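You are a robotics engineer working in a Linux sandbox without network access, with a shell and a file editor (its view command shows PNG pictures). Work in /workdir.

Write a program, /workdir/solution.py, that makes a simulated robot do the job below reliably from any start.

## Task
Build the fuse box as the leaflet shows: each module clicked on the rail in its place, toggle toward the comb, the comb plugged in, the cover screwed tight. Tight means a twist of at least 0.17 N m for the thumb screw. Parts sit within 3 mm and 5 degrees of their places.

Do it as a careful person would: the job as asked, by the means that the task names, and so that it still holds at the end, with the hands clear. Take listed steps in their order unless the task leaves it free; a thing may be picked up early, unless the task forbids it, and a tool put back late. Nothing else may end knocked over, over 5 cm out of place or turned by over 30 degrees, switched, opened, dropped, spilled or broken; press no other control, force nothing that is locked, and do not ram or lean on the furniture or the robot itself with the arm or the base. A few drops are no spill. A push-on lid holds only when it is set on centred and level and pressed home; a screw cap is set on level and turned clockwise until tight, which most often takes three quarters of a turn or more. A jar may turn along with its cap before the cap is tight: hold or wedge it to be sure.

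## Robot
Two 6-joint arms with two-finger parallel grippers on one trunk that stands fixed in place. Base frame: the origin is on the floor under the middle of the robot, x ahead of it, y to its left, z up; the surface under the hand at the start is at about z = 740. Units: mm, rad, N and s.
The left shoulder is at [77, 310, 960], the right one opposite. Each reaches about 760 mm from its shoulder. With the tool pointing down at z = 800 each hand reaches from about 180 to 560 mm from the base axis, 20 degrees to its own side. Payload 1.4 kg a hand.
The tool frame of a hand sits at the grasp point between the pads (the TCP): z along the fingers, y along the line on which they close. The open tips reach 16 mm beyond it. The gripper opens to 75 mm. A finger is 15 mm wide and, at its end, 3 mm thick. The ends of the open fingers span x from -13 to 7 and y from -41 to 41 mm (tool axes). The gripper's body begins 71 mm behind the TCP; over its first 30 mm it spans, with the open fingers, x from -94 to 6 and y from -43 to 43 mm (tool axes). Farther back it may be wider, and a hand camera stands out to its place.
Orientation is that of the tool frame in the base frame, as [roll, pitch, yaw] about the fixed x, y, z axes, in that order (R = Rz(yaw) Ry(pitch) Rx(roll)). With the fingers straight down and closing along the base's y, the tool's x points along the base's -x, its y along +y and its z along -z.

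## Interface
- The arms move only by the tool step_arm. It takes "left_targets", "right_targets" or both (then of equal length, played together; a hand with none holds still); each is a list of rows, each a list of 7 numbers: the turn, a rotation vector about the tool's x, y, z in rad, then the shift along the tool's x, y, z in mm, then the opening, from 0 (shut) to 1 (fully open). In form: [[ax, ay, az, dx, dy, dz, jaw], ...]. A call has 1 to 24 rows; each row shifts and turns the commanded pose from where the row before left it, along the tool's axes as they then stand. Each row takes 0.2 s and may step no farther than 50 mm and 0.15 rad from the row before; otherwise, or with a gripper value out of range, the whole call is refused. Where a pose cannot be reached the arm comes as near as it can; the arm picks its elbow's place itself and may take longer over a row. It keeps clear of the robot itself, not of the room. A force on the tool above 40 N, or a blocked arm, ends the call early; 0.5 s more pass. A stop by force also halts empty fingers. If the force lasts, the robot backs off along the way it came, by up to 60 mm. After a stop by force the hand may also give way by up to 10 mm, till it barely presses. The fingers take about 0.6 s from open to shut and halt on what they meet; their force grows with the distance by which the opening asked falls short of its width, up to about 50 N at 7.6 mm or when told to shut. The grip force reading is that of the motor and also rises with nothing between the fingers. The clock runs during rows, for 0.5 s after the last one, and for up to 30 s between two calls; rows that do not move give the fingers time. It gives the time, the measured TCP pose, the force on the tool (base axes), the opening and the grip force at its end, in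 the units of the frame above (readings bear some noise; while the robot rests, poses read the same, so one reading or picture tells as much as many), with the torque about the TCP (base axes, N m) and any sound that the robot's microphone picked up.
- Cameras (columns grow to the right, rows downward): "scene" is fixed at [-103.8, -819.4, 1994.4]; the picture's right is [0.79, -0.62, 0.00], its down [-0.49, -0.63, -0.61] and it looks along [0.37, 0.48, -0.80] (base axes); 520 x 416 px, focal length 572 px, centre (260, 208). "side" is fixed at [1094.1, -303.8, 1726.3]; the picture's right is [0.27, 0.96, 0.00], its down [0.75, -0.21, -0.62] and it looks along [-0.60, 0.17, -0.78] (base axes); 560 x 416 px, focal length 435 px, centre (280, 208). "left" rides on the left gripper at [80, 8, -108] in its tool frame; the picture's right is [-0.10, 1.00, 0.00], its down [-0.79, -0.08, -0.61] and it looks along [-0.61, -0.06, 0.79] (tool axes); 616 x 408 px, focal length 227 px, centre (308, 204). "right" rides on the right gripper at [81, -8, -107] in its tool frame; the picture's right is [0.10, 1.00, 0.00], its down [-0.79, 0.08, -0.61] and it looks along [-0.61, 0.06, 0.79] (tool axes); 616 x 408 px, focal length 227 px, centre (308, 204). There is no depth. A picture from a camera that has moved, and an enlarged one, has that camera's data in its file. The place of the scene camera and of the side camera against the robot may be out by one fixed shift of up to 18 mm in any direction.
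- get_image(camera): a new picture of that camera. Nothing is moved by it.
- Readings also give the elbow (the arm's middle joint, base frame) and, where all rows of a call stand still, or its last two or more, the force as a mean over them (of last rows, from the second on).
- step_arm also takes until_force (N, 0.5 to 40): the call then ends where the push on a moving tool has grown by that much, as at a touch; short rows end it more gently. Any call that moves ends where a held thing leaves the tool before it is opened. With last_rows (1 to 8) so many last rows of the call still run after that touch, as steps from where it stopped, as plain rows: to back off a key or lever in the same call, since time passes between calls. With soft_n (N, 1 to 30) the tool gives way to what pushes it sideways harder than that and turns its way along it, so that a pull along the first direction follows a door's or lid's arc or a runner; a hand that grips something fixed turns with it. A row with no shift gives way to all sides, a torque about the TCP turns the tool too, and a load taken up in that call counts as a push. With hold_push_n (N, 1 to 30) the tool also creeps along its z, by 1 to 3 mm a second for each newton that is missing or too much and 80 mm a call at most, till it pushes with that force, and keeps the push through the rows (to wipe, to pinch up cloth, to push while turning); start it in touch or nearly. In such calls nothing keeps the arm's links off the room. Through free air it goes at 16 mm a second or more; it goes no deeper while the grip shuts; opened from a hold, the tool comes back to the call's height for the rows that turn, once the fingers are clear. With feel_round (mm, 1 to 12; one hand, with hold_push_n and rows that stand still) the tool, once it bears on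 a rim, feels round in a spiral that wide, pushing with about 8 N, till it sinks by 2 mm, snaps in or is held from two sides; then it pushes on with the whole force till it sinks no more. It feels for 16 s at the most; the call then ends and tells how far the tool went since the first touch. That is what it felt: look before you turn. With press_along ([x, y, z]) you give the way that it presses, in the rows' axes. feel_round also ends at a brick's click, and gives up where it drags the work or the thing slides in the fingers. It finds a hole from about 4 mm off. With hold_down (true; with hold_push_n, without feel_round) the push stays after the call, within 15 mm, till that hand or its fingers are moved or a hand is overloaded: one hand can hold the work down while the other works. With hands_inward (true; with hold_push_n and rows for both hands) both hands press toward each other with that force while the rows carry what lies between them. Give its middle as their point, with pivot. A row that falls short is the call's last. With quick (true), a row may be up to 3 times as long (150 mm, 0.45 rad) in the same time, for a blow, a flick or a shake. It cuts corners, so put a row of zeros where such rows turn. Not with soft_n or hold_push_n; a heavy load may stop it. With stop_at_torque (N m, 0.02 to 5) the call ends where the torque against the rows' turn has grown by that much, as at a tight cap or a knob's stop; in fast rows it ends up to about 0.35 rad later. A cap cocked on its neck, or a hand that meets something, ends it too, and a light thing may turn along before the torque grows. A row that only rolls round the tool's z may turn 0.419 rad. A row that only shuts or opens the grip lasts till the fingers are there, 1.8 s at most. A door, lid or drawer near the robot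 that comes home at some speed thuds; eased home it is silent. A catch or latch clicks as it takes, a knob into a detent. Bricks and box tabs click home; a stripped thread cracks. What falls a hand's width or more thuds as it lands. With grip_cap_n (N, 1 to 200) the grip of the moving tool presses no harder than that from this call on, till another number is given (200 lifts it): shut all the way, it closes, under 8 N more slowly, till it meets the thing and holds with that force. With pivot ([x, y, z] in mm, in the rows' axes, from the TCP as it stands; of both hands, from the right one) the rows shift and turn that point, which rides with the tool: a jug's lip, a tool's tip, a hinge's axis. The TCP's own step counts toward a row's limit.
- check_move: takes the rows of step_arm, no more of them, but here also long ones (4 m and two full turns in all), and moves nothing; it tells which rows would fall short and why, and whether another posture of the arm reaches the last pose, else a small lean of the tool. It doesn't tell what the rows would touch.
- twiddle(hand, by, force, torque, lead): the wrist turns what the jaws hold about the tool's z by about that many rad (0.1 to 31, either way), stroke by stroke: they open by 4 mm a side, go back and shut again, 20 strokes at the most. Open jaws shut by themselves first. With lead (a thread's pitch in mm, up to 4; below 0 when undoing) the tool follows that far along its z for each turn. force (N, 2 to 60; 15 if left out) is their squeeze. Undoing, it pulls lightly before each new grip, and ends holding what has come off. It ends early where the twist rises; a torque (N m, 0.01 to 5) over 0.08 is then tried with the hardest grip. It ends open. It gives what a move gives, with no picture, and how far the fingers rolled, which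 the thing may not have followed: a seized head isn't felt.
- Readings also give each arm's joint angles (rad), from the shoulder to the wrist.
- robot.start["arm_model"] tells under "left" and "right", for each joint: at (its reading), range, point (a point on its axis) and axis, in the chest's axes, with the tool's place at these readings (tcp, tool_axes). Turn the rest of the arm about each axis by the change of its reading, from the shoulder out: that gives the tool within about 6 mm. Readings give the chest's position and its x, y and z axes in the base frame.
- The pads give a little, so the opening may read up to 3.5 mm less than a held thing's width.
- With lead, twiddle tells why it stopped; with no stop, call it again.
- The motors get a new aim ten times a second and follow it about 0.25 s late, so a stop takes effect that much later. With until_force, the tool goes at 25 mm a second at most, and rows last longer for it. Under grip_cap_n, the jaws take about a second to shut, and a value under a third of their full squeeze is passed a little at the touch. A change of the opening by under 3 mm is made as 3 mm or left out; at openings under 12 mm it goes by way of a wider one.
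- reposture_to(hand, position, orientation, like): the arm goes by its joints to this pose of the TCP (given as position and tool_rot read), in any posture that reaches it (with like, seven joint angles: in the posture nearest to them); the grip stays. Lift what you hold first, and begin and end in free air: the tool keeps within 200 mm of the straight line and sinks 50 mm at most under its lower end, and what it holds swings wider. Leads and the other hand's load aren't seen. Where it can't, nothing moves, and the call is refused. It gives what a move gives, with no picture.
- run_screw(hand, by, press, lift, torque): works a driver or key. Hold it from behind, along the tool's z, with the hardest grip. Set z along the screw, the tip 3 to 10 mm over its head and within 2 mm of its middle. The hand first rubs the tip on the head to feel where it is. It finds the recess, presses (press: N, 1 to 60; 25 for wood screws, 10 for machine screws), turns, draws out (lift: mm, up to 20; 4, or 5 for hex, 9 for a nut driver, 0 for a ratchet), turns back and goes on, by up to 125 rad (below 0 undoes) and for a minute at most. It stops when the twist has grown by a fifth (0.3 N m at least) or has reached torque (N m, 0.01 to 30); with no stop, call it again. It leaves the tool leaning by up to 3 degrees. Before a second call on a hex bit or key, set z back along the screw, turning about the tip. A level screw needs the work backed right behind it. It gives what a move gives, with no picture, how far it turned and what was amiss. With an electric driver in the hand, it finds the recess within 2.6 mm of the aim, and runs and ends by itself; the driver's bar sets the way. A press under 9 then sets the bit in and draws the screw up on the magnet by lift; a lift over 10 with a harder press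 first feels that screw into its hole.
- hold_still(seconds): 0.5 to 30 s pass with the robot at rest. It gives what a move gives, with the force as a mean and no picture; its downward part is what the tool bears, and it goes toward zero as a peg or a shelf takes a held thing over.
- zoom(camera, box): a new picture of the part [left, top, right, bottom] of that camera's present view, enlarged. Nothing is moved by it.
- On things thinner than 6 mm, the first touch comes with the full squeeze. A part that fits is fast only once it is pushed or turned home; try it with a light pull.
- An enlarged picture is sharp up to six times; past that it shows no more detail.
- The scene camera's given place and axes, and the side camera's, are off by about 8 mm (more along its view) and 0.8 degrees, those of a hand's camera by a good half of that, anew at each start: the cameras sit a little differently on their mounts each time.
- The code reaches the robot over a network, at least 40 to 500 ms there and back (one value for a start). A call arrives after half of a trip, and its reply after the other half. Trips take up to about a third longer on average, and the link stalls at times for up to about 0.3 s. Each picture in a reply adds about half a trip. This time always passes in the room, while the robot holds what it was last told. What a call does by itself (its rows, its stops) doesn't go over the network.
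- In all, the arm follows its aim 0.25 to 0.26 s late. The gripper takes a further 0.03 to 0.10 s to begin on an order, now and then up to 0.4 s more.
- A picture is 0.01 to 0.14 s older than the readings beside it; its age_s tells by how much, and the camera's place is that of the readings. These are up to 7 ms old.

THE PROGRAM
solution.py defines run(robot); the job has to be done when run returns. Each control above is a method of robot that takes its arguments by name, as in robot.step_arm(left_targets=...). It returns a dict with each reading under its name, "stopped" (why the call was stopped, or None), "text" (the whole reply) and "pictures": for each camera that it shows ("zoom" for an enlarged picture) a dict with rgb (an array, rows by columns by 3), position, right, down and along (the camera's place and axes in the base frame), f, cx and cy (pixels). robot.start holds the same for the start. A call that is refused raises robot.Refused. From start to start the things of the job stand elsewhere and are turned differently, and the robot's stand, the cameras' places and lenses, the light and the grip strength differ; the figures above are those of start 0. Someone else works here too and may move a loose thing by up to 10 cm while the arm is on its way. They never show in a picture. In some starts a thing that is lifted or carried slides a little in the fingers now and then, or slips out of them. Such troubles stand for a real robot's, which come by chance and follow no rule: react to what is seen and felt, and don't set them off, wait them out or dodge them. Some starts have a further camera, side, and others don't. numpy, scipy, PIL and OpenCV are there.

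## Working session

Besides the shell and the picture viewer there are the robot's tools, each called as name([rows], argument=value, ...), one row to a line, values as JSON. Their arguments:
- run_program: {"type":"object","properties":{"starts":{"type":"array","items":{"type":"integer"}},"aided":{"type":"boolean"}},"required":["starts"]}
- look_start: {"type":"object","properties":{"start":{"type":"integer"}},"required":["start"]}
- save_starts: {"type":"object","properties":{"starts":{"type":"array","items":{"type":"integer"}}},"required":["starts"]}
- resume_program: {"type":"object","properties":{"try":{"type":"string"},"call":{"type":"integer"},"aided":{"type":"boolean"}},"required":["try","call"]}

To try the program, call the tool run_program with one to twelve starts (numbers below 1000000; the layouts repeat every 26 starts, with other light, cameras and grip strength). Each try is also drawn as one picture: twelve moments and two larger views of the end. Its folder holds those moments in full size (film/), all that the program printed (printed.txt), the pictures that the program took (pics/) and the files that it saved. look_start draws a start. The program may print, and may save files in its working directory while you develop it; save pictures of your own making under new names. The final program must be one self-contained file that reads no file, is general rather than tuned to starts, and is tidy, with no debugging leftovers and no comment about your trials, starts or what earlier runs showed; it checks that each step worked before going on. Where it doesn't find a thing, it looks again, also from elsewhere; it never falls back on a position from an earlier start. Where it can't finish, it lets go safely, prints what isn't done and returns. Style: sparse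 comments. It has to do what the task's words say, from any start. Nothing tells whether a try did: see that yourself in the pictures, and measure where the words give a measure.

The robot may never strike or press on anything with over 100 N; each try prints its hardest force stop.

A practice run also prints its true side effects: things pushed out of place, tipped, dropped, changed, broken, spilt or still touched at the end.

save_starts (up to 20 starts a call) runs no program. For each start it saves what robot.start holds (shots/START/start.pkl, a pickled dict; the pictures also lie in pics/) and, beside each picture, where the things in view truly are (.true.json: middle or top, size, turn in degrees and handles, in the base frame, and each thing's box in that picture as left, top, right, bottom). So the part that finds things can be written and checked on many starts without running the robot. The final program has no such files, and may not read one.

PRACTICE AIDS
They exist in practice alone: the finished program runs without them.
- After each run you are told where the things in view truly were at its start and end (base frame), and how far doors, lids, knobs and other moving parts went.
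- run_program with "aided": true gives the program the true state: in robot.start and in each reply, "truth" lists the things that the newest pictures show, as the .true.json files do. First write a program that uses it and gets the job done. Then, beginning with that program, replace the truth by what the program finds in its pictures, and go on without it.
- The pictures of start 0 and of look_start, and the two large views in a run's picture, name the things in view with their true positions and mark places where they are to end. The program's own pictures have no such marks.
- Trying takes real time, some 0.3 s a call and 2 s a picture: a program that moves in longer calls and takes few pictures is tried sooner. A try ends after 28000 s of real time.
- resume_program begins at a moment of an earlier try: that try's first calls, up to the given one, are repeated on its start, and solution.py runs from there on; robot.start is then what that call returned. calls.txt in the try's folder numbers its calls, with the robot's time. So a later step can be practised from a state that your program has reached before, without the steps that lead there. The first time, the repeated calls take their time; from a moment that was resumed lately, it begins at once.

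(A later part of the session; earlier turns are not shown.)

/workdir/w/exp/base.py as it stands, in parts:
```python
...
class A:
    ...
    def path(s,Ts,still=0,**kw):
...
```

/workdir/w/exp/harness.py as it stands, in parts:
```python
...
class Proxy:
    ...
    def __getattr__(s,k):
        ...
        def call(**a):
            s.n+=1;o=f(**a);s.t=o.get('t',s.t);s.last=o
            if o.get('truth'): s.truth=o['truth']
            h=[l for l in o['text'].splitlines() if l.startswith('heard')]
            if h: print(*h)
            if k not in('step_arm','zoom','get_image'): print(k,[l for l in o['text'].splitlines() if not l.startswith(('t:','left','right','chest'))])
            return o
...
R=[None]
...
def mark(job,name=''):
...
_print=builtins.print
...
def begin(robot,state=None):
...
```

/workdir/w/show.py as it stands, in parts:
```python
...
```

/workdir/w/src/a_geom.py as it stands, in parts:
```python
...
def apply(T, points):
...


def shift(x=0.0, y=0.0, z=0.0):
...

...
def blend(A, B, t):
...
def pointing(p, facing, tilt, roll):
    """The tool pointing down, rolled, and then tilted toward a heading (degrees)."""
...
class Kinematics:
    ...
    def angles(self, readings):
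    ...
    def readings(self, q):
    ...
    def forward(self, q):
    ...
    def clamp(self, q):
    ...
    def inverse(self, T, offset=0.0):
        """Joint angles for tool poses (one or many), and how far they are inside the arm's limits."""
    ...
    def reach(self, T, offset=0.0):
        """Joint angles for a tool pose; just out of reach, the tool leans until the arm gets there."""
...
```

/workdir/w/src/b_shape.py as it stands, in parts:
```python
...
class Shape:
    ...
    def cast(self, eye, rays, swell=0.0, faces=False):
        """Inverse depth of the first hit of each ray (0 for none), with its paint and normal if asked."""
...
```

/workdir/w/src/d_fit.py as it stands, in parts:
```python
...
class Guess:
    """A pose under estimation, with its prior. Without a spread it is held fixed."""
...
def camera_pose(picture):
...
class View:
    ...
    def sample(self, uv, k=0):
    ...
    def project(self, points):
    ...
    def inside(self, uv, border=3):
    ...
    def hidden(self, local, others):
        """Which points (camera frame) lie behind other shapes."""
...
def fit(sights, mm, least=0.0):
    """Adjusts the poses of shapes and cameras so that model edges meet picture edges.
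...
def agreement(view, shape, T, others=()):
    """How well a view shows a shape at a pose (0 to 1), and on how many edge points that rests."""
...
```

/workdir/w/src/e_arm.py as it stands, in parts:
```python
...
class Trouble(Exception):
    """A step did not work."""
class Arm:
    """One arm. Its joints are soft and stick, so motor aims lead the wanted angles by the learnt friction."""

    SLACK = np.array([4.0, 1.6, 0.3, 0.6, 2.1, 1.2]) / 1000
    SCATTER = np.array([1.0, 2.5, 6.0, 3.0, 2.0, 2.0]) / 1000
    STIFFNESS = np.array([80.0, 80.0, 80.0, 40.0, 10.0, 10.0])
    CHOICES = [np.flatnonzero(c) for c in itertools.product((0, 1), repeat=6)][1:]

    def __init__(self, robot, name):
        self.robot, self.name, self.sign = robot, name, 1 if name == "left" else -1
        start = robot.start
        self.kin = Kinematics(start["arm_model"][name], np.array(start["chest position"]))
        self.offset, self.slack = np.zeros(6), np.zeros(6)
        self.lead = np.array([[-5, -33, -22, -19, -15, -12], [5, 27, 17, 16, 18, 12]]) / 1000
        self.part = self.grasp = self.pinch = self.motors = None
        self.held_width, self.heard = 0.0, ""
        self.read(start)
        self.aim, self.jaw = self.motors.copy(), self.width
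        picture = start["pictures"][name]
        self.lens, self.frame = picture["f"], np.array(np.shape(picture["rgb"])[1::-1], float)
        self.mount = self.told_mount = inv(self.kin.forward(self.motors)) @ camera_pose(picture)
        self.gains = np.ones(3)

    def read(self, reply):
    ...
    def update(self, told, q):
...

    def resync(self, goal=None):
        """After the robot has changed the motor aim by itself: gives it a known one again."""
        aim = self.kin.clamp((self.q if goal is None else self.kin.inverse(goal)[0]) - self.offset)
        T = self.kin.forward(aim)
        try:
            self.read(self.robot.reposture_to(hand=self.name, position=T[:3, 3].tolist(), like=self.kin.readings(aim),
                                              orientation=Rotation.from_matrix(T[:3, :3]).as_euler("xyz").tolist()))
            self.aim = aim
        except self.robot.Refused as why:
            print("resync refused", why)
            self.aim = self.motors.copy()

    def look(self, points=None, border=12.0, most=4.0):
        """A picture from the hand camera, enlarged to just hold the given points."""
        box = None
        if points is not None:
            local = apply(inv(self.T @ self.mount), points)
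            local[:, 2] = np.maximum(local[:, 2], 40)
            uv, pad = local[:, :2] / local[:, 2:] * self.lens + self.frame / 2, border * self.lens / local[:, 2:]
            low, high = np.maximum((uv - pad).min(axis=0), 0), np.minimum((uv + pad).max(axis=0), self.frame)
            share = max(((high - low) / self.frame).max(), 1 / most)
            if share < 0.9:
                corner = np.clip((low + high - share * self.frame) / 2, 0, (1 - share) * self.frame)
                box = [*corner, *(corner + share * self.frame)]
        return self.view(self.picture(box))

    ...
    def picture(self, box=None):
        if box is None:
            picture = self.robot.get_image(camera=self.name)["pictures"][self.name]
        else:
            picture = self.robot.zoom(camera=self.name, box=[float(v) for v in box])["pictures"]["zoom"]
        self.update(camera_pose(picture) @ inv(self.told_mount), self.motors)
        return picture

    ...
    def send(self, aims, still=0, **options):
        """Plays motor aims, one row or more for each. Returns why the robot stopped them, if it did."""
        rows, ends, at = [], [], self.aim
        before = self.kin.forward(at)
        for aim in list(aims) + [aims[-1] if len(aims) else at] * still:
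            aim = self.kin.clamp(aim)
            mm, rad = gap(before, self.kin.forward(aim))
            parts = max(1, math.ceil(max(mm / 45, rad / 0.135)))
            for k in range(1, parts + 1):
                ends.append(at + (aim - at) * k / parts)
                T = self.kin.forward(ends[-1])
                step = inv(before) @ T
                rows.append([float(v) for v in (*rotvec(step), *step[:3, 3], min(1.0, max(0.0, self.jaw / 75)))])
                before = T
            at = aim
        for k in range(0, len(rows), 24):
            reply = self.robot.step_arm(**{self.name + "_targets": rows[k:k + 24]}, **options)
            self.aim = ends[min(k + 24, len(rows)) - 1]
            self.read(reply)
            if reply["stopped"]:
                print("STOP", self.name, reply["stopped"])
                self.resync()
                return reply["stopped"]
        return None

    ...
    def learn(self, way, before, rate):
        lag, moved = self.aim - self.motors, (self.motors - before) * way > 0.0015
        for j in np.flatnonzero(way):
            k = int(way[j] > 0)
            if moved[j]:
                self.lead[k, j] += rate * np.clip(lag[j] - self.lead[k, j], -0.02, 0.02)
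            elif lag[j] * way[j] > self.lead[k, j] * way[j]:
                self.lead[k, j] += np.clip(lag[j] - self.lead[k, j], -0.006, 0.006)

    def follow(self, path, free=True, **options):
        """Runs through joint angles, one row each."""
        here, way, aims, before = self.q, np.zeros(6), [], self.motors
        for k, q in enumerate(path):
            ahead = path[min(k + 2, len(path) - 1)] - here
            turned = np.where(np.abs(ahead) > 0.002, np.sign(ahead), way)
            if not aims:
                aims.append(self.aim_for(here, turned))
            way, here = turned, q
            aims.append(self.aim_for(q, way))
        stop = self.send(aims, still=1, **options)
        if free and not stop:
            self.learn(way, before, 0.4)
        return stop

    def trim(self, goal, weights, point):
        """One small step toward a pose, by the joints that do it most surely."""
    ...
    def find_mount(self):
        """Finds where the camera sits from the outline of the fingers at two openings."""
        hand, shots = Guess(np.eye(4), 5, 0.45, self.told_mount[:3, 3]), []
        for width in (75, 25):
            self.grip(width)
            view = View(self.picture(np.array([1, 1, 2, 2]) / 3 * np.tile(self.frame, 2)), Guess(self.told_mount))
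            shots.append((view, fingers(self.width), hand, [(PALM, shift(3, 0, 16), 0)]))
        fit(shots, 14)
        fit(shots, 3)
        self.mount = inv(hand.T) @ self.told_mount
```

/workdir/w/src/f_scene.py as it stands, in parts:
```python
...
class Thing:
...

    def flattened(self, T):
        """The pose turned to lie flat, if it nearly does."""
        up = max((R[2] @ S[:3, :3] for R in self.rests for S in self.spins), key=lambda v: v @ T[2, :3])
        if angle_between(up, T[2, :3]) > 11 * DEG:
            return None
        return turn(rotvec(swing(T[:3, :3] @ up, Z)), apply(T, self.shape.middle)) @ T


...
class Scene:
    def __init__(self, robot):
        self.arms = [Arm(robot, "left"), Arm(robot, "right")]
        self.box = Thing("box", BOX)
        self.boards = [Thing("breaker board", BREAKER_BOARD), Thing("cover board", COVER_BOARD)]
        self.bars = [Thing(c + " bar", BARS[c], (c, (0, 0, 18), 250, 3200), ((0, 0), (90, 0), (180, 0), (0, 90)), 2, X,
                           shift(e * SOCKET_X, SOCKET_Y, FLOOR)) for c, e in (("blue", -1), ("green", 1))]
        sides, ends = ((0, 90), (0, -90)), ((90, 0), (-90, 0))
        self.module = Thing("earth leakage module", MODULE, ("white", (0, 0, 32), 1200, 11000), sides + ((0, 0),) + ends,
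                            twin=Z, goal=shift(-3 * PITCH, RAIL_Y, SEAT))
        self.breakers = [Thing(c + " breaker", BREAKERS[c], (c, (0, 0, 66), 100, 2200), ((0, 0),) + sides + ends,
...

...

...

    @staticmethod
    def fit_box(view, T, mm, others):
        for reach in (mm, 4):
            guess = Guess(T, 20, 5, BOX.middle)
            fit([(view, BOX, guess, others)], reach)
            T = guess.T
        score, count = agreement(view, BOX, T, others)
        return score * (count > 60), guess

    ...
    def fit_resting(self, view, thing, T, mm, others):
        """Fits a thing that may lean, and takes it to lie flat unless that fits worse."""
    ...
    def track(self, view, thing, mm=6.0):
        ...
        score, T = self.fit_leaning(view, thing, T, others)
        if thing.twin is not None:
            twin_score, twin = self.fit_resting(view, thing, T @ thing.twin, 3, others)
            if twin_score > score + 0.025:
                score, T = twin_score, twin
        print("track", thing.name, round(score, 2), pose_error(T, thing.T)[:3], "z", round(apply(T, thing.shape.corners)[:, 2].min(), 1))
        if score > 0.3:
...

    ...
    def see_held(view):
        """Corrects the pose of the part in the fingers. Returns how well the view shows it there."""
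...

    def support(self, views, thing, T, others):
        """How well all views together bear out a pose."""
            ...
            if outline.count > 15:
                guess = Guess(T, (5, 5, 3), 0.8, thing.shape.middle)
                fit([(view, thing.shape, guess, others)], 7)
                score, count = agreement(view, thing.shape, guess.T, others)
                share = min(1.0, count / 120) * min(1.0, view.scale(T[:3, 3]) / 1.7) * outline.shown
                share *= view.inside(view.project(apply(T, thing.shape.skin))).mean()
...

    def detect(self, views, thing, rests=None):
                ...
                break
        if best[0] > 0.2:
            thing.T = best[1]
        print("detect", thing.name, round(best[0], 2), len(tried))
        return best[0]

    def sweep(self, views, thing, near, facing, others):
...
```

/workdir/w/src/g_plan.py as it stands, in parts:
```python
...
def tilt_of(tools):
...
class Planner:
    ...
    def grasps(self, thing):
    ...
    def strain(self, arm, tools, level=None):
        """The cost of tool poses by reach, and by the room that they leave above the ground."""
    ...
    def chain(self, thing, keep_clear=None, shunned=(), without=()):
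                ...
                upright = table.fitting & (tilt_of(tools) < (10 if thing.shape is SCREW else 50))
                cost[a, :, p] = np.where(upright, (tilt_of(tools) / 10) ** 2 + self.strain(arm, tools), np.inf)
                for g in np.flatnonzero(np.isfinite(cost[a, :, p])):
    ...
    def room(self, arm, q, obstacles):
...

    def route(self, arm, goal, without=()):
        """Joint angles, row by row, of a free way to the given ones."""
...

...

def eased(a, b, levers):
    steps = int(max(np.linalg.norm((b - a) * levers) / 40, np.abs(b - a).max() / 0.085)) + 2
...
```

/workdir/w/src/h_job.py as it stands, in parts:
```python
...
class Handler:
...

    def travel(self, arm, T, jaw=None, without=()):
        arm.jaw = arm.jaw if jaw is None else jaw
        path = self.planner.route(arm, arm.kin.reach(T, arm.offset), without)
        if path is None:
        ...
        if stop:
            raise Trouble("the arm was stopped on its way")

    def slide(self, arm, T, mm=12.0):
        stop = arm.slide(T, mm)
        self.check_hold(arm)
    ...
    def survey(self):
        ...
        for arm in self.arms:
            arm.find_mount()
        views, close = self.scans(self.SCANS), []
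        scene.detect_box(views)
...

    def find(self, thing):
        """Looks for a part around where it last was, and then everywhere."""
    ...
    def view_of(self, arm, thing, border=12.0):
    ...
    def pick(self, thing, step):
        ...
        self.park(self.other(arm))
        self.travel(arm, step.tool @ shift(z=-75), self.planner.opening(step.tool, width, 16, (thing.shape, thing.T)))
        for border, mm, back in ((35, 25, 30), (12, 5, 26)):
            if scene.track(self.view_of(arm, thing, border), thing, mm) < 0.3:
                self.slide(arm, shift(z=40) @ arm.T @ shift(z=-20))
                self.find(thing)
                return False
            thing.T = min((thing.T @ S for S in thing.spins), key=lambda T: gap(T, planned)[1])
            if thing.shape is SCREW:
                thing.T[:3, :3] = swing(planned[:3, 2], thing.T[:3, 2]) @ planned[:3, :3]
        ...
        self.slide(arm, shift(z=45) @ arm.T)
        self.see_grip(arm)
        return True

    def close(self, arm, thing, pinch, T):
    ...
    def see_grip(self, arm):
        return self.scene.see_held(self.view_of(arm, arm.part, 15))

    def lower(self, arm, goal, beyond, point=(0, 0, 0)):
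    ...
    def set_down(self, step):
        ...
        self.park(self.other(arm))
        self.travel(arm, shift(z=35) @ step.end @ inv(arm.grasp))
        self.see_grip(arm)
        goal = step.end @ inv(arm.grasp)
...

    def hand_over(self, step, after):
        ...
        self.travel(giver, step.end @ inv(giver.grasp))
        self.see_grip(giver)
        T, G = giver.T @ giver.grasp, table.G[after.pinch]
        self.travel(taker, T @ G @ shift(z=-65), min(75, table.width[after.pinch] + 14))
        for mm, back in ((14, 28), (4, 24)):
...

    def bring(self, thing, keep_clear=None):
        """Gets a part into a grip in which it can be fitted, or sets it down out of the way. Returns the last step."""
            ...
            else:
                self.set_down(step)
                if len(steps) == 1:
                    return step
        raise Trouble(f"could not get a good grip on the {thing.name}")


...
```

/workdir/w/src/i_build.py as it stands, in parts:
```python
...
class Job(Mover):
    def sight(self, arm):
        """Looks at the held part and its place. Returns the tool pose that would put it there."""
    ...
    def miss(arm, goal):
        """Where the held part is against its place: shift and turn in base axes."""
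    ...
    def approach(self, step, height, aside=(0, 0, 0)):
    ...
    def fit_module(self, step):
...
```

```bash
cd /workdir/w; head -62 ../runs/022_start0/printed.txt | cut -c1-130; python show.py 022 443 463 465 478
```

```text
[340] chain blue bar ['left 11.9 fit']
[343] held blue bar 0.54 0.57 [0. 0. 0. 0. 0. 0.]
[344] box left 0.64 off [-0.2  0.8 -1.5] [-5.3 10.4  1.1] surprise 1.2
[345] held blue bar 0.54 0.58 [0. 0. 0. 0. 0. 0.]
[350] box left 0.57 off [ 0.1 -0.5 -0.2] [-7.9  3.7  2.2] surprise 0.9
[351] held blue bar 0.5 0.54 [0. 0. 0. 0. 0. 0.]
[351] aligned 11.7 [-1.5  1.9 -2.1  0.1  0.4 -0.4]
[356] box left 0.57 off [-0.5 -0.9 -0. ] [-8.   5.9  1.9] surprise 0.9
[357] held blue bar 0.49 0.53 [ 0.9 -0.1 -1.1  0.2  0.5 -0.5]
[357] aligned 11.7 [-0.3  2.1  0.5  0.8  0.2  0.8]
[360] box left 0.59 off [-0.1  0.3 -0.7] [-1.9  4.2  2.4] surprise 0.6
[361] held blue bar 0.55 0.58 [0. 0. 0. 0. 0. 0.]
[361] aligned 11.7 [-1.6 -0.1 -0.3  0.1  0.4 -0.4]
[364] box left 0.59 off [-0.2 -0.3 -0.2] [-2.9  2.7  0.7] surprise 0.4
[365] held blue bar 0.55 0.59 [0. 0. 0. 0. 0. 0.]
[365] aligned 11.7 [-1.4  1.1 -0.5  0.1  0.7  0.4]
[366]   feed 9.19 [ 0.   0.   9.1  0.1 -0.2  0.1] [ 3.3 -1.9  0.5]
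[367]   feed 7.19 [-0.5  0.3  7.7  0.1 -0.2 -0.2] [-3.5  1.9  2.1]
[368]   feed 5.19 [ 0.6 -0.5  3.8  0.1 -0.2 -0.2] [-3.   2.4  1.8]
[369]   feed 3.19 [ 0.9 -0.7  4.2  0.  -0.3 -0.2] [ 0.5 -0.2 -0.7]
[370]   feed 1.19 [ 0.8 -0.6  1.9  0.1 -0.2 -0.2] [0.9 0.  3.2]
[371]   feed -0.81 [ 0.7 -0.5  1.1  0.1 -0.2 -0.2] [ 0.7 -0.9  5.4]
[372]   feed -2.81 [ 0.5 -0.5  0.9  0.  -0.2 -0.2] [-0.9  1.3  6.2]
[373]   feed -4.81 [ 0.4 -0.5  0.9  0.  -0.2 -0.2] [-1.4  1.2  7.8]
[374]   press 5 [ 0.3 -0.7 -0.2  0.  -0.1  0.2] [ 0.7  0.2 13.2]
[375]   press 10 [-0.  -0.6 -1.3  0.1  0.   0.3] [ 0.7  0.6 20. ]
[382] box left 0.58 off [ 0.1 -0.   0.1] [-4.9  1.4 -1.3] surprise 0.5
[383] inspect blue bar 0.57 [ 0.5  0.1  0.5  0.6 -1.   0.4]
[383] == STATE blue bar
[383] chain green bar ['left 11.9 fit']
[385] track green bar 0.56 [-4.  -0.8  2.6] z 739.1
[387] track green bar 0.53 [-0.3 -0.5  1.5] z 740.6
[395] at grasp [ 0.2 -0.  -1.   0.1 -0.2  0.1]
[396] closed green bar 11.1 of 11.9
[399] held green bar 0.31 0.7 [-3.9  0.4  2.7 -0.9 -4.8  0.2]
[399] chain green bar ['left 11.9 fit']
[401] held green bar 0.57 0.6 [0. 0. 0. 0. 0. 0.]
[402] box left 0.66 off [ 1.3 -1.7  1.1] [-4.6  6.8 -0.9] surprise 0.9
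[403] held green bar 0.57 0.61 [-0.  -0.3  0.1  0.6 -0.1 -0. ]
[409] box left 0.66 off [-0.1 -0.8  2.3] [-2.7  6.1 -2.4] surprise 1.2
[410] held green bar 0.61 0.64 [0. 0. 0. 0. 0. 0.]
[410] aligned 11.7 [-2.   2.5 -3.6  0.4  0.5 -0.5]
[414] box left 0.66 off [ 0.4 -1.4  0.7] [-5.3  2.7 -2.1] surprise 0.7
[415] held green bar 0.61 0.65 [0. 0. 0. 0. 0. 0.]
[415] aligned 11.7 [-1.5  1.8 -0.3  0.2  0.4  0. ]
[420] box left 0.67 off [-0.6 -0.3  0.4] [-0.7  5.8 -1.6] surprise 0.5
[421] held green bar 0.6 0.64 [0. 0. 0. 0. 0. 0.]
[421] aligned 11.7 [-1.6  2.  -1.7  0.   0.2  0. ]
[425] box left 0.66 off [ 0.3 -1.4  0.4] [-4.   3.5 -0.5] surprise 0.6
[426] held green bar 0.6 0.64 [0. 0. 0. 0. 0. 0.]
[426] aligned 11.7 [-1.2  1.8 -1.4 -0.   0.2 -0.1]
[427]   feed 8.28 [1.1 0.3 6.3 0.2 0.  0.2] [-8.   9.1 -0.3]
[428]   feed 6.28 [ 1.7 -0.4  7.2  0.  -0.1  0.2] [  9.8 -11.7  -1.5]
[429]   feed 4.28 [ 1.3  0.1  6.7 -0.1 -0.2  0.2] [ 11.9 -12.4  -1.2]
[430]   feed 2.28 [ 1.1  0.3  5.  -0.1 -0.2  0.2] [-0.3 -0.5  5.6]
[431]   feed 0.28 [ 1.2  0.2  5.  -0.1 -0.2  0.2] [-0.7 -1.   4.3]
[432]   feed -1.72 [ 0.5  0.1 -0.  -0.1 -0.   0.2] [ 1.6 -3.   5.7]
[433]   feed -3.72 [ 0.8 -0.1 -0.5 -0.1 -0.   0.2] [ 6.9 -6.9  6.7]
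[434]   press 5 [ 0.6  0.  -1.9 -0.1  0.   0.2] [ 5.6 -7.1 12.4]
[435]   press 10 [-0.5  0.7 -3.9 -0.   0.2  0.2] [ 4.3 -4.9 17.1]
[442] box left 0.61 off [-0.2 -0.   0.8] [-3.   6.2 -1.4] surprise 0.6
[443] inspect green bar 0.7 [ 0.1  1.4  1.9  1.7 -1.3  0.2]
```

View /workdir/w/o.png

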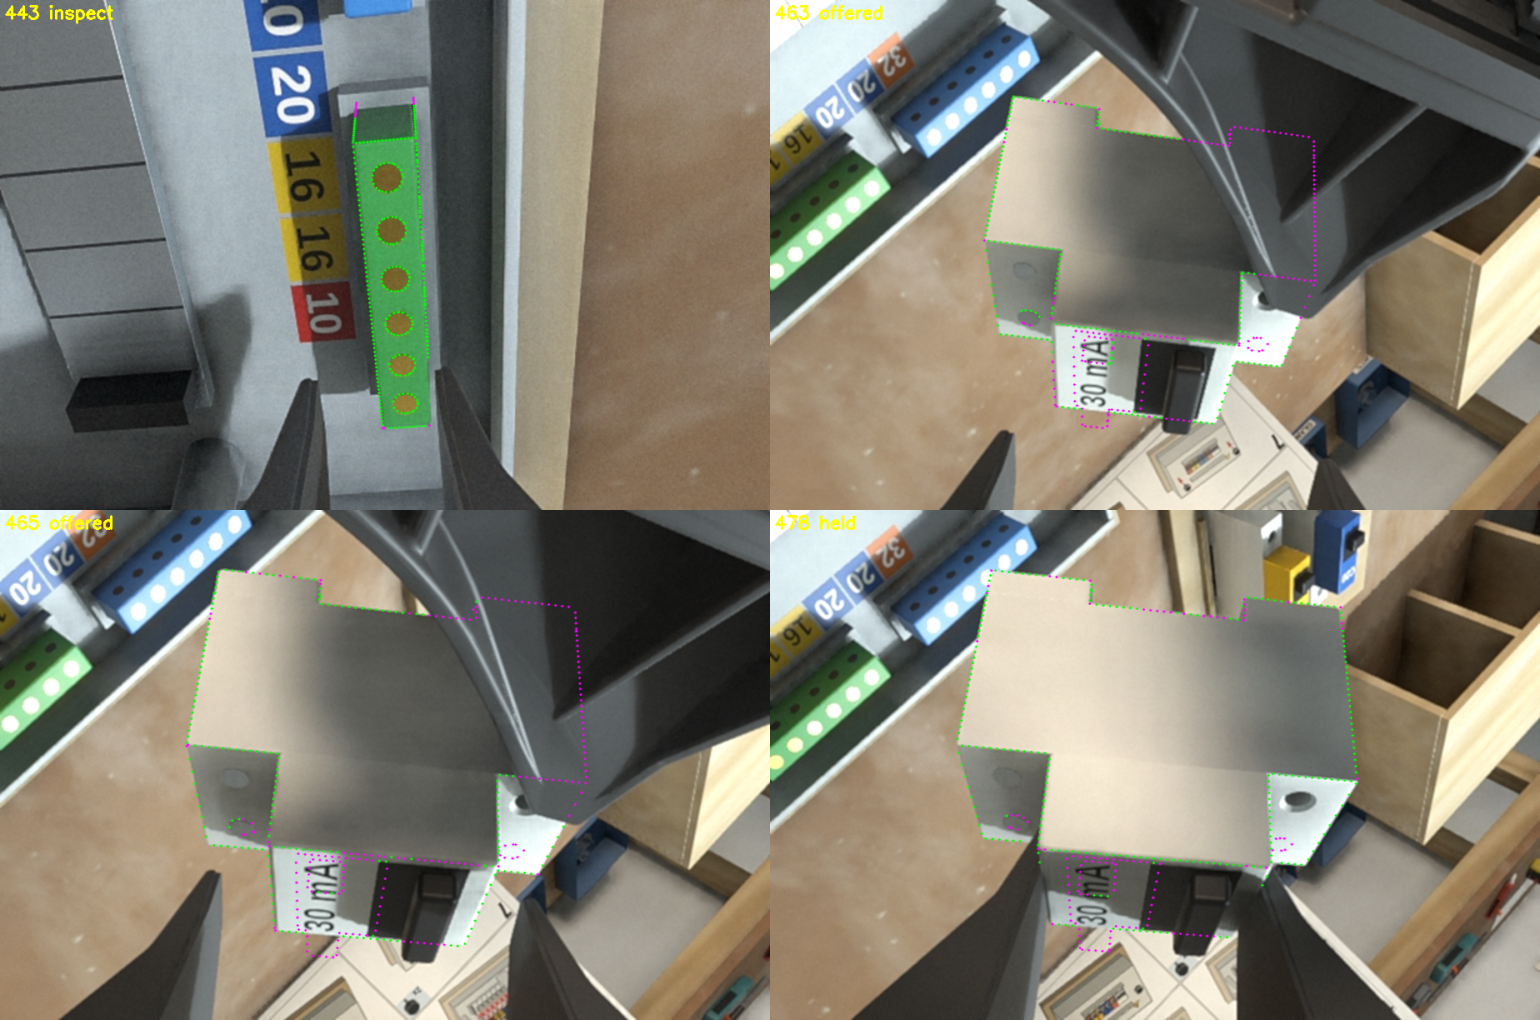

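```bash
cd /workdir; cat > solution.py <<'E'
import sys;sys.path[:0]=['/workdir/w/exp']
from harness import *
def run(robot):
    J=begin(robot,'022_start0/state383');S=J.scene
    st=J.bring(S.bars[1]);a=st.arm;goal=J.approach(st,20);G=shift(z=18)@goal;pt=a.grasp[:3,3];mark(J)
    w=1/np.array([.6,.6,1]+[.6*DEG]*3);k=np.array([1,1,1,57,57,57])
    for r in range(3):
      for i in range(5):
        q0,m0=a.q,a.motors;want=a.kin.inverse(G)[0]-q0
        if not a.trim(G,w,pt): break
        print('want',(want*1000).round(),'got',((a.q-q0)*1000).round(),'lag',((a.aim-a.motors)*1000).round(),'err',J.miss(a,G)*k)
      m=a.motors;a.read(R[0].hold_still(seconds=3));print('creep',(a.motors-m)*1000);m=a.motors
      goal2=J.sight(a);print('moved',(a.motors-m)*1000,'miss',J.miss(a,shift(z=18)@goal2)*k);G=shift(z=18)@goal2;print('lead',(a.lead*1000).round().tolist())
E
```

```text
(no output)
```

resume_program(try="022_start0", call=383)

```text
start 0: the program ran to its end; ended at 567 s after 37 calls; force stops 0; side effects: fb bar1 is still touched; picture: runs/023_start0/film.png
truly, at the start (base frame, mm): fuse box middle [613.0, -129.0, 785.0], turned -88.0 degrees; neutral bar middle [628.0, 413.0, 754.0], turned -138.0 degrees; earth bar middle [695.0, 91.0, 754.0], turned -92.0 degrees; busbar comb middle [425.0, -260.0, 756.0], turned -73.0 degrees; fuse box cover middle [596.0, -546.0, 785.0], turned -93.0 degrees; earth leakage module middle [581.0, 152.0, 766.0], turned -97.0 degrees; rail breaker middle [405.0, 229.0, 792.0], turned -97.0 degrees; rail breaker middle [422.0, 372.0, 792.0], turned -97.0 degrees; rail breaker middle [527.0, 263.0, 792.0], turned -97.0 degrees; rail breaker middle [521.0, 215.0, 792.0], turned -97.0 degrees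; rail breaker middle [417.0, 324.0, 792.0], turned -97.0 degrees; rail breaker middle [411.0, 277.0, 792.0], turned -97.0 degrees; thumb screw middle [383.0, -149.0, 755.0], turned -94.0 degrees; thumb screw middle [314.0, -272.0, 755.0], turned 6.0 degrees; cover board middle [516.0, -450.0, 754.0], turned -93.0 degrees; breaker board middle [508.0, 289.0, 749.0], turned -97.0 degrees
truly, at the end (base frame, mm): fuse box middle [338.0, 2.0, 785.0], turned -91.0 degrees; neutral bar middle [398.0, 46.0, 776.0], turned 89.0 degrees; earth bar middle [395.0, -45.0, 794.0], turned -91.0 degrees; busbar comb middle [294.0, -363.0, 749.0], turned 59.0 degrees; fuse box cover middle [596.0, -546.0, 785.0], turned -93.0 degrees; earth leakage module middle [581.0, 152.0, 766.0], turned -97.0 degrees; rail breaker middle [405.0, 229.0, 792.0], turned -97.0 degrees; rail breaker middle [422.0, 372.0, 792.0], turned -97.0 degrees; rail breaker middle [527.0, 263.0, 792.0], turned -97.0 degrees; rail breaker middle [521.0, 215.0, 792.0], turned -97.0 degrees; rail breaker middle [417.0, 324.0, 792.0], turned -97.0 degrees; rail breaker middle [411.0, 277.0, 792.0], turned -97.0 degrees; thumb screw middle [288.0, -465.0, 752.0], turned -11.0 degrees; thumb screw middle [314.0, -272.0, 755.0], turned 6.0 degrees; breaker board middle [508.0, 289.0, 749.0], turned -97.0 degrees; cover board middle [516.0, -450.0, 754.0], turned -93.0 degrees
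0. -23.   3.   0.   0.   1.] lag [ -2. -25. -18.  10.   3.  22.] err [ 1.8 -1.3  6.4 -0.6 -0.9 -0. ]
[403] want [  1.  23. -18.  13.  -6.  -1.] got [ 0.  4.  5. -0. -4.  0.] lag [ -1.  42. -20.  12.  -9.   6.] err [-0.3 -0.3  3.4 -0.3 -0.4 -0. ]
[404] want [  1.  20. -24.  14.  -2.  -1.] got [ 0. 16.  2. -5.  0. -0.] lag [ -1.  31. -16.  -2.   1. -15.] err [-1.5  1.2 -4.3  0.2  0.  -0. ]
[405] hold_still []
[405] creep [ 0.1  1.2 -0.4 -0.2  0.  -0.1]
[406] box left 0.66 off [ 0.2 -1.7  0.7] [-4.3  4.6 -3.1] surprise 0.8
[407] held green bar 0.59 0.62 [0. 0. 0. 0. 0. 0.]
[407] moved [-0.5 -1.9  2.2  1.9  0.3  0.7] miss [-1.5  2.3 -5.4  0.4  0.2  0.1]
[407] lead [[-10.0, -30.0, -23.0, -2.0, -9.0, -14.0], [7.0, 33.0, -5.0, 23.0, 13.0, 22.0]]
[408] want [ -0.  -1. -21.  14.  -1.  -1.] got [  0. -13.  -3.   1.  -0.  -2.] lag [ -1. -30. -10.   9. -11. -16.] err [ 0.4  0.2  1.1 -0.3 -0.3 -0. ]
[409] want [ -0.  12. -18.  13.  -1.   1.] got [ 0.  0.  1. -0.  0.  9.] lag [ -1.   0. -16.  12.   0.  17.] err [-0.2  0.4  0.8 -0.2 -0.2  0.5]
[410] want [ -0.  12. -19.  13.  -1.  -9.] got [ 0.  0.  1.  0. -1. -8.] lag [ -2.   2. -16.   9. -12. -17.] err [-0.3  0.5  0.5 -0.2 -0.1  0. ]
[411] want [ -0.  12. -21.  13.   1.  -0.] got [ 0.  0.  1.  1.  0. -2.] lag [ -3.   2. -15.  10.  -1. -17.] err [-0.5  0.8  0.4 -0.2 -0.1 -0.1]
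[412] want [ -0.  12. -21.  12.   1.   2.] got [ 0.  0. -3. -6.  0.  2.] lag [ -2.   1. -11.   0.   0.  19.] err [ 1.1 -1.   0.8 -0.5 -0.4  0. ]
[413] hold_still []
[413] creep [-0.  -0.2  0.6 -0.4  0.   2. ]
[414] box left 0.66 off [-0.1 -1.7  0.9] [-4.8  3.8 -0.9] surprise 0.7
[415] held green bar 0.64 0.68 [0. 0. 0. 0. 0. 0.]
[415] moved [-1.  -1.7  2.5  1.9  0.6  0.3] miss [ 0.4 -0.  -0.1 -0.3 -0.2  0. ]
[415] lead [[-10.0, -30.0, -23.0, -1.0, -11.0, -17.0], [7.0, 33.0, -5.0, 23.0, 13.0, 19.0]]
[416] want [ -1.  10. -20.  16.   1.   0.] got [ 0.  0. -1. -0.  0.  1.] lag [ -3.   1. -13.  13.   1.  21.] err [ 0.6 -0.3  0.1 -0.4 -0.3  0.1]
[417] want [ -1.  10. -19.  17.   1.  -1.] got [ 0.  0.  1. -0.  0.  4.] lag [ -3.   3. -16.  12.   1.  22.] err [ 0.3 -0.1 -0.1 -0.3 -0.2  0.3]
[418] hold_still []
[418] creep [ 0.1 -0.1 -0.1  0.   0.  -0.1]
[419] box left 0.64 off [-0.6 -0.7  0.3] [-1.6  6.1 -1.4] surprise 0.5
[420] held green bar 0.59 0.64 [ 0.4  0.3 -0.5 -0.6  0.1 -0.1]
[420] moved [-0.  -1.4  2.3  1.8  0.1  0.8] miss [ 0.6  0.4  0.5 -0.3 -0.8  0.6]
[420] lead [[-10.0, -30.0, -23.0, -1.0, -11.0, -17.0], [7.0, 33.0, -5.0, 23.0, 13.0, 22.0]]
```

```bash
cd /workdir; ls runs/023_start0/*.pkl; cat > solution.py <<'E'
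import sys;sys.path[:0]=['/workdir/w/exp']
from harness import *
def run(robot):
    J=begin(robot,'022_start0/state383');S=J.scene;a=J.arms[0]
    def probe(T):
        J.travel(a,T);out=[]
        for s in (1,-1):
            d=s*np.array([1,-1,1,1,1,1.]);a.send([a.aim+.045*d*k for k in (.5,1,1.3)],still=2);out.append((a.aim-a.motors)*d[None])
            raw=a.kin.angles(a.reply['left_joint angles'])
        print('mid',((out[0]*d*-1+out[1]*d)/2*1000).round(),'half',((out[0]+out[1])/2*1000).round(),'raw-fused',((raw-a.motors)*1000).round(1))
    P=[pointing((395,-45,900),-48,0,-42),pointing((330,0,900),-48,0,-42),pointing((350,350,900),0,0,0),pointing((600,300,900),0,25,60)]
    for T in P: probe(T)
    a.resync()
    for T in P: probe(T)
E
```

```text
runs/023_start0/state399.pkl
```

resume_program(try="022_start0", call=383)

```text
start 0: the program ran to its end; ended at 582 s after 27 calls; force stops 0; side effects: none; picture: runs/024_start0/film.png
truly, at the start (base frame, mm): fuse box middle [613.0, -129.0, 785.0], turned -88.0 degrees; neutral bar middle [628.0, 413.0, 754.0], turned -138.0 degrees; earth bar middle [695.0, 91.0, 754.0], turned -92.0 degrees; busbar comb middle [425.0, -260.0, 756.0], turned -73.0 degrees; fuse box cover middle [596.0, -546.0, 785.0], turned -93.0 degrees; earth leakage module middle [581.0, 152.0, 766.0], turned -97.0 degrees; rail breaker middle [405.0, 229.0, 792.0], turned -97.0 degrees; rail breaker middle [422.0, 372.0, 792.0], turned -97.0 degrees; rail breaker middle [527.0, 263.0, 792.0], turned -97.0 degrees; rail breaker middle [521.0, 215.0, 792.0], turned -97.0 degrees; rail breaker middle [417.0, 324.0, 792.0], turned -97.0 degrees; rail breaker middle [411.0, 277.0, 792.0], turned -97.0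 degrees; thumb screw middle [383.0, -149.0, 755.0], turned -94.0 degrees; thumb screw middle [314.0, -272.0, 755.0], turned 6.0 degrees; cover board middle [516.0, -450.0, 754.0], turned -93.0 degrees; breaker board middle [508.0, 289.0, 749.0], turned -97.0 degrees
truly, at the end (base frame, mm): fuse box middle [338.0, 2.0, 785.0], turned -91.0 degrees; neutral bar middle [398.0, 46.0, 776.0], turned 89.0 degrees; earth bar middle [695.0, 91.0, 754.0], turned -92.0 degrees; busbar comb middle [294.0, -363.0, 749.0], turned 59.0 degrees; fuse box cover middle [596.0, -546.0, 785.0], turned -93.0 degrees; earth leakage module middle [581.0, 152.0, 766.0], turned -97.0 degrees; rail breaker middle [405.0, 229.0, 792.0], turned -97.0 degrees; rail breaker middle [422.0, 372.0, 792.0], turned -97.0 degrees; rail breaker middle [527.0, 263.0, 792.0], turned -97.0 degrees; rail breaker middle [521.0, 215.0, 792.0], turned -97.0 degrees; rail breaker middle [417.0, 324.0, 792.0], turned -97.0 degrees; rail breaker middle [411.0, 277.0, 792.0], turned -97.0 degrees; thumb screw middle [288.0, -465.0, 752.0], turned -11.0 degrees; thumb screw middle [314.0, -272.0, 755.0], turned 6.0 degrees; breaker board middle [508.0, 289.0, 749.0], turned -97.0 degrees; cover board middle [516.0, -450.0, 754.0], turned -93.0 degrees
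[387] mid [[ -2.  24. -47.  26.   1.   0.]] half [[ 3. 29. 31. 10. 14. 17.]] raw-fused [-0.9 -0.1  0.8  1.2 -0.2  0.5]
[390] mid [[ -1.   4. -25.  17.   1.   2.]] half [[ 7. 26. 15. 15. 13. 19.]] raw-fused [-0.6 -0.3  0.1 -0.3  0.1 -0.3]
[393] mid [[-3. -5. -4.  4.  2.  5.]] half [[ 8. 20. 13. 19. 13. 17.]] raw-fused [-0.5 -0.   0.5 -0.3  0.6 -1.1]
[396] mid [[-4. -5.  7. -2.  3.  5.]] half [[ 5. 23. 15. 19. 12. 13.]] raw-fused [ 0.4 -0.6  0.1  0.3 -0.5 -0.6]
[397] reposture_to []
[401] mid [[ -0.   4. -26.  23.   3.   1.]] half [[ 5. 31. 18. 15. 11. 14.]] raw-fused [-0.9 -0.4  0.3  0.9 -0.2 -0.5]
[404] mid [[ 0. -8. -1. -2.  1.  1.]] half [[ 7. 29. 20. 10. 10. 16.]] raw-fused [ 0.3 -0.1  0.3  0.2 -0.1 -0.1]
[407] mid [[-6. -1. -1. -2.  1.  6.]] half [[ 8. 19. 18. 13. 12. 16.]] raw-fused [ 0.  -0.2 -0.6 -0.5 -0.1  0.2]
[410] mid [[-1. -2.  1. -5. -3. -3.]] half [[ 5. 25. 11. 20. 11. 15.]] raw-fused [-0.4  0.5  0.5  0.1 -1.  -0. ]
```

```bash
cd /workdir/w; python - <<'E'
p='src/e_arm.py';s=open(p).read()
old=s[s.index('    def resync'):s.index('    def look')]
new='''    def resync(self, aim):
        """Gives the motors a known aim, since the sum of many rows drifts and a stop changes it."""
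        T = self.kin.forward(aim)
        try:
            self.read(self.robot.reposture_to(hand=self.name, position=T[:3, 3].tolist(), like=self.kin.readings(aim),
                                              orientation=Rotation.from_matrix(T[:3, :3]).as_euler("xyz").tolist()))
        except self.robot.Refused as why:
            print("resync refused", why)
        self.aim = aim

'''
s=s.replace(old,new).replace("                self.resync()\n","                self.resync(self.motors)\n")
s=s.replace('''        self.update(camera_pose(picture) @ inv(self.told_mount), self.motors)
''','''        told = camera_pose(picture)
        self.told_mount = blend(self.told_mount, inv(self.kin.forward(self.motors)) @ told, 0.3)
        self.update(told @ inv(self.told_mount), self.motors)
''')
s=s.replace('''        self.lead = np.array([[-5, -33, -22, -19, -15, -12], [5, 27, 17, 16, 18, 12]]) / 1000
''','''        self.lead = self.LEAD.copy()
''').replace('''    STIFFNESS =''','''    LEAD = np.array([[-6, -31, -20, -18, -14, -14], [6, 26, 17, 16, 15, 14]]) / 1000
    STIFFNESS =''')
old=s[s.index('            if moved[j]:'):s.index('    def follow')]
new='''            change = lag[j] - self.lead[k, j]
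            if moved[j] or change * way[j] > 0:
                change = rate * np.clip(change, -0.015, 0.015) if moved[j] else np.clip(change, -0.005, 0.005)
                self.lead[:, j] += change * np.where(np.arange(2) == k, 1.0, 0.3)
        self.lead = np.clip(self.lead, self.LEAD - 0.014, self.LEAD + 0.014)

'''
s=s.replace(old,new)
s=s.replace('''        hand, shots = Guess(np.eye(4), 5, 0.45, self.told_mount[:3, 3]), []
''','''        mount = self.mount
        hand, shots = Guess(np.eye(4), 5, 0.45, mount[:3, 3]), []
''').replace("Guess(self.told_mount))","Guess(mount))").replace("self.mount = inv(hand.T) @ self.told_mount","self.mount = inv(hand.T) @ mount")
open(p,'w').write(s)

p='src/h_job.py';s=open(p).read()
s=s.replace('''            raise Trouble("the arm was stopped on its way")
''','''            raise Trouble("the arm was stopped on its way")
        if exact:
            arm.resync(arm.aim)
''').replace("def travel(self, arm, T, jaw=None, without=()):","def travel(self, arm, T, jaw=None, exact=False):").replace("arm.kin.reach(T, arm.offset), without)","arm.kin.reach(T, arm.offset))")
s=s.replace("(thing.shape, thing.T)))\n        for border","(thing.shape, thing.T)), True)\n        for border")
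s=s.replace("self.travel(arm, shift(z=35) @ step.end @ inv(arm.grasp))","self.travel(arm, shift(z=35) @ step.end @ inv(arm.grasp), exact=True)")
s=s.replace("min(75, table.width[after.pinch] + 14))","min(75, table.width[after.pinch] + 14), True)")
s=s.replace("            arm.find_mount()\n","            arm.resync(arm.motors)\n            arm.find_mount()\n")
s=s.replace('''        return self.scene.see_held(self.view_of(arm, arm.part, 15))
''','''        """Looks at the held part. Returns False if it proves to be the other way round."""
        thing, view = arm.part, self.view_of(arm, arm.part, 15)
        self.scene.see_held(view)
        if not thing.is_reversed(view, arm.T @ arm.grasp):
            return True
        arm.grasp = arm.grasp @ thing.twin
        table = self.planner.grasps(thing)
        off = np.array([gap(G, inv(arm.grasp)) for G in table.G]) @ (1, 60)
        arm.pinch = int(np.argmin(off + 10 * np.abs(table.width - table.width[arm.pinch])))
        self.scene.see_held(view)
        return False
''')
s=s.replace('''        self.see_grip(arm)
        goal = step.end @ inv(arm.grasp)
''','''        if not self.see_grip(arm):
            return False
        goal = step.end @ inv(arm.grasp)
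''').replace('''            self.find(thing)

    def hand_over''','''            self.find(thing)
        return True

    def hand_over''').replace('''        self.see_grip(giver)
        T, G''','''        if not self.see_grip(giver):
            return
        T, G''').replace('''            else:
                self.set_down(step)
                if len(steps) == 1:
                    return step
''','''            elif self.set_down(step) and len(steps) == 1:
                return step
''')
open(p,'w').write(s)

p='src/i_build.py';s=open(p).read()
s=s.replace("@ step.end @ inv(arm.grasp))\n","@ step.end @ inv(arm.grasp), exact=True)\n")
open(p,'w').write(s)

p='src/f_scene.py';s=open(p).read()
s=s.replace('''    def flattened(self, T):''','''    def reversal(self, view, T, others=()):
        """How much darker a view is where the part's black pieces would be if it were turned round."""
        if self.twin is None:
            return 0.0
        uv = view.project(apply(T, self.shape.corners))
        grid = np.stack(np.meshgrid(*np.linspace(uv.min(axis=0), uv.max(axis=0), 48).T), axis=-1).reshape(-1, 2)
        grid = grid[view.inside(grid)]
        if not len(grid):
            return 0.0
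        rays, black = view.rays(grid), []
        for U in (T, T @ self.twin):
            back = inv(U) @ view.eye.T
            depth, paint, _ = self.shape.cast(back[:3, 3], rays @ back[:3, :3].T, faces=True)
            black.append((paint == PAINT["black"]) & ~view.hidden(rays / np.maximum(depth, 1e-4)[:, None], others))
        light = view.sample(grid[:, None])[:, 0].max(axis=1) + 15
        own, turned = light[black[0] & ~black[1]], light[black[1] & ~black[0]]
        if min(len(own), len(turned)) < 4:
            return 0.0
        return math.log(np.median(own) / np.median(turned)) * min(1.0, min(len(own), len(turned)) / 25)

    def is_reversed(self, view, T, others=()):
        evidence = self.reversal(view, T, others)
        if evidence: print("reversal", self.name, evidence)
        return evidence > 0.3

    def flattened(self, T):''')
old=s[s.index('        if thing.twin is not None:\n            twin_score'):s.index('        print("track"')]
new='''        if thing.is_reversed(view, T, others):
            score, T = self.fit_resting(view, thing, T @ thing.twin, 3, others)
'''
s=s.replace(old,new)
s=s.replace('''        if best[0] > 0.2:
            thing.T = best[1]
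''','''        if best[0] > 0.2:
            thing.T = best[1]
            if thing.twin is not None and sum(thing.reversal(view, self.shown_at(view, thing, others), others) for view in views) > 0.1:
                thing.T = thing.T @ thing.twin
''')
s=s.replace('''    def support(self, views''','''    @staticmethod
    def shown_at(view, thing, others, T=None):
        """The pose of a thing as one view shows it."""
        guess = Guess(thing.T if T is None else T, (5, 5, 3), 0.8, thing.shape.middle)
        fit([(view, thing.shape, guess, others)], 7)
        return guess.T

    def support(self, views''')
s=s.replace('''                guess = Guess(T, (5, 5, 3), 0.8, thing.shape.middle)
                fit([(view, thing.shape, guess, others)], 7)
                score, count = agreement(view, thing.shape, guess.T, others)
''','''                score, count = agreement(view, thing.shape, self.shown_at(view, thing, others, T), others)
''')
s=s.replace('((0, 0), (90, 0), (180, 0), (0, 90)), 2, X,\n                           shift','((0, 0), (90, 0), (180, 0), (0, 90)), 2, X,\n                           shift')
open(p,'w').write(s)

p='src/g_plan.py';s=open(p).read()
s=s.replace("(tilt_of(tools) / 10) ** 2 + self.strain(arm, tools), np.inf)","(tilt_of(tools) / 12) ** 2 + 3 * self.strain(arm, tools), np.inf)")
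old=s[s.index('    def route'):s.index('def eased')]
new='''    def route(self, arm, goal):
        """Joint angles, row by row, of a free way to the given ones."""
        start, obstacles = arm.q, self.obstacles(arm)
        ends = [(q, min(self.room(arm, q, obstacles), 18) - 2.5) for q in (start, goal)]
        levers = np.array([700, 700, 480, 300, 250, 150]) + (140 if arm.part is self.scene.cover else 0)

        def advance(a, b):
            """How far the straight way from a to b is free, as a share of it."""
            t, done, length = 0.0, 0.0, np.linalg.norm((b - a) * levers) + 1e-6
            while done < 1:
                q = a + t * (b - a)
                spare = self.room(arm, q, obstacles) - min([18] + [least + 0.08 * np.linalg.norm((q - e) * levers) for e, least in ends])
                if spare < 0:
                    break
                done, t = t, min(1.0, t + (spare + 8) / length)
            return done

        def moved(q, up, back=0.0):
            return arm.kin.reach(shift(z=up) @ arm.kin.forward(q) @ shift(z=-back), arm.offset)

        def rows(corners):
            return [q for a, b in zip(corners, corners[1:]) for q in eased(a, b, levers)]

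        for lifts in ((0, 0), (0, 60), (60, 0), (60, 60), (0, 130), (130, 60), (60, 130), (130, 130)):
            corners = [start] + [moved(q, mm) for q, mm in zip((start, goal), lifts) if mm] + [goal]
            if all(advance(a, b) == 1 for a, b in zip(corners, corners[1:])):
                return rows(corners)
        trees = [[start]], [[goal]]
        for k in range(240):
            own, other = trees[k % 2], trees[1 - k % 2]
            target = moved(own[self.random.integers(len(own))][-1], self.random.uniform(0, 120), self.random.uniform(0, 90))
            target = arm.kin.clamp(target + self.random.normal(0, 0.35 * self.random.random(), 6) - arm.offset) + arm.offset
            for tree in (own, other):
                branch = min(tree, key=lambda b: np.linalg.norm((b[-1] - target) * levers))
                share = advance(branch[-1], target)
                target = branch[-1] + (share if share == 1 else 0.8 * share) * (target - branch[-1])
                if share < 0.1:
                    break
                tree.append(branch + [target])
            else:
                if share == 1:
                    rest, corners = trees[0][-1][1:] + trees[1][-1][-2::-1], [start]
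                    while rest:
                        far = next(i for i in range(len(rest) - 1, -1, -1) if i == 0 or advance(corners[-1], rest[i]) == 1)
                        corners, rest = corners + [rest[far]], rest[far + 1:]
                    return rows(corners)
        return None


'''
s=s.replace(old,new)
open(p,'w').write(s)
p='exp/harness.py';s=open(p).read()
s=s.replace("if k not in('step_arm','zoom','get_image')","if k not in('step_arm','zoom','get_image','reposture_to')")
s+='''
def guarded(J,f):
    try: f()
    except Exception: _print(''.join(traceback.format_exc().splitlines(True)[-9:]));mark(J,'crash')
'''
open(p,'w').write(s)
E
cd /workdir; cat > solution.py <<'E'
import sys;sys.path[:0]=['/workdir/w/exp']
from harness import *
def run(robot):
    J=begin(robot,'022_start0/state443');S=J.scene
    def f():
        for a in J.arms: a.lead=a.LEAD.copy();a.resync(a.aim)
        for th in [S.module]+S.breakers[:2]:
            st=J.bring(th);mark(J,'holding');J.fit_module(st);mark(J,th.name)
    guarded(J,f)
E
```

```text
(no output)
```

resume_program(try="022_start0", call=443)

```text
start 0: the program ran to its end; ended at 685 s after 63 calls; force stops 0; side effects: fb rcd is still touched; picture: runs/025_start0/film.png
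truly, at the start (base frame, mm): fuse box middle [613.0, -129.0, 785.0], turned -88.0 degrees; neutral bar middle [628.0, 413.0, 754.0], turned -138.0 degrees; earth bar middle [695.0, 91.0, 754.0], turned -92.0 degrees; busbar comb middle [425.0, -260.0, 756.0], turned -73.0 degrees; fuse box cover middle [596.0, -546.0, 785.0], turned -93.0 degrees; earth leakage module middle [581.0, 152.0, 766.0], turned -97.0 degrees; rail breaker middle [405.0, 229.0, 792.0], turned -97.0 degrees; rail breaker middle [422.0, 372.0, 792.0], turned -97.0 degrees; rail breaker middle [527.0, 263.0, 792.0], turned -97.0 degrees; rail breaker middle [521.0, 215.0, 792.0], turned -97.0 degrees; rail breaker middle [417.0, 324.0, 792.0], turned -97.0 degrees; rail breaker middle [411.0, 277.0, 792.0], turned -97.0 degrees; thumb screw middle [383.0, -149.0, 755.0], turned -94.0 degrees; thumb screw middle [314.0, -272.0, 755.0], turned 6.0 degrees; cover board middle [516.0, -450.0, 754.0], turned -93.0 degrees; breaker board middle [508.0, 289.0, 749.0], turned -97.0 degrees
truly, at the end (base frame, mm): fuse box middle [338.0, 2.0, 785.0], turned -91.0 degrees; neutral bar middle [398.0, 46.0, 776.0], turned 89.0 degrees; earth bar middle [395.0, -45.0, 776.0], turned -91.0 degrees; busbar comb middle [294.0, -363.0, 749.0], turned 59.0 degrees; fuse box cover middle [596.0, -546.0, 785.0], turned -93.0 degrees; earth leakage module middle [327.0, 55.0, 826.0], turned -91.0 degrees; rail breaker middle [405.0, 229.0, 792.0], turned -97.0 degrees; rail breaker middle [422.0, 372.0, 792.0], turned -97.0 degrees; rail breaker middle [527.0, 263.0, 792.0], turned -97.0 degrees; rail breaker middle [521.0, 215.0, 792.0], turned -97.0 degrees; rail breaker middle [417.0, 324.0, 792.0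], turned -97.0 degrees; rail breaker middle [411.0, 277.0, 792.0], turned -97.0 degrees; thumb screw middle [288.0, -465.0, 752.0], turned -11.0 degrees; thumb screw middle [314.0, -272.0, 755.0], turned 6.0 degrees; breaker board middle [508.0, 289.0, 749.0], turned -97.0 degrees
[445] chain earth leakage module ['left 50.0 air', 'right 44.8 stand', 'right 44.8 fit']
[448] reversal earth leakage module 0.84
[448] track earth leakage module 0.68 [ 0.  -2.4 -2.2] z 738.2
[448] chain earth leakage module ['left 50.0 air', 'right 44.8 fit']
[451] reversal earth leakage module -0.83
[451] track earth leakage module 0.69 [-0.1  0.2  0. ] z 738.2
[453] track earth leakage module 0.62 [-0.3 -0.6 -1. ] z 737.3
[460] at grasp [-0.1  0.1  0.1  0.1 -0.3 -0.1]
[461] closed earth leakage module 50.2 of 50.0
[464] held earth leakage module 0.21 0.57 [-0.7  0.1 -0.7 -0.3 -0.1 -0.1]
[464] chain earth leakage module ['left 50.0 air', 'right 44.8 fit']
[467] held earth leakage module 0.76 0.79 [0. 0. 0. 0. 0. 0.]
[471] offered 0.58 [ 1.9 -1.2  1.   1.5  0.  -0.8]
[473] offered 0.53 [-0.7  0.1  0.5  0.1  0.   0.1]
[479] closed earth leakage module 44.5 of 44.8
[485] held earth leakage module 0.25 0.55 [ 1.2 -0.5  0.5  0.5  0.1  0. ]
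[485] reversal earth leakage module -0.67
[488] chain earth leakage module ['right 44.8 fit']
[488] == STATE holding
[492] held earth leakage module 0.56 0.59 [0. 0. 0. 0. 0. 0.]
[492] reversal earth leakage module -0.75
[493] box right 0.59 off [-0.2  3.8  2.3] [14.3  9.7  4. ] surprise 1.2
[494] held earth leakage module 0.59 0.62 [0. 0. 0. 0. 0. 0.]
[500] box right 0.54 off [1.5 2.5 1.7] [16.3  5.9  1.5] surprise 0.9
[501] held earth leakage module 0.61 0.64 [0. 0. 0. 0. 0. 0.]
[501] aligned 25 [-2.4 -1.  -1.7 -0.2  0.3 -0. ]
[506] box not seen 0.0
    st=J.bring(th);mark(J,'holding');J.fit_module(st);mark(J,th.name)
                                     ~~~~~~~~~~~~^^^^
  File "/workdir/w/src/i_build.py", line 108, in fit_module
    goal = self.align(arm, goal, 25)
  File "/workdir/w/src/i_build.py", line 29, in align
    goal = self.sight(arm)
  File "/workdir/w/src/i_build.py", line 11, in sight
    raise Trouble("the box was not seen")
e_arm.Trouble: the box was not seen

[506] == STATE crash
```

```bash
cd /workdir/w; python show.py 025 493 500 501 506
```

```text
(no output)
```

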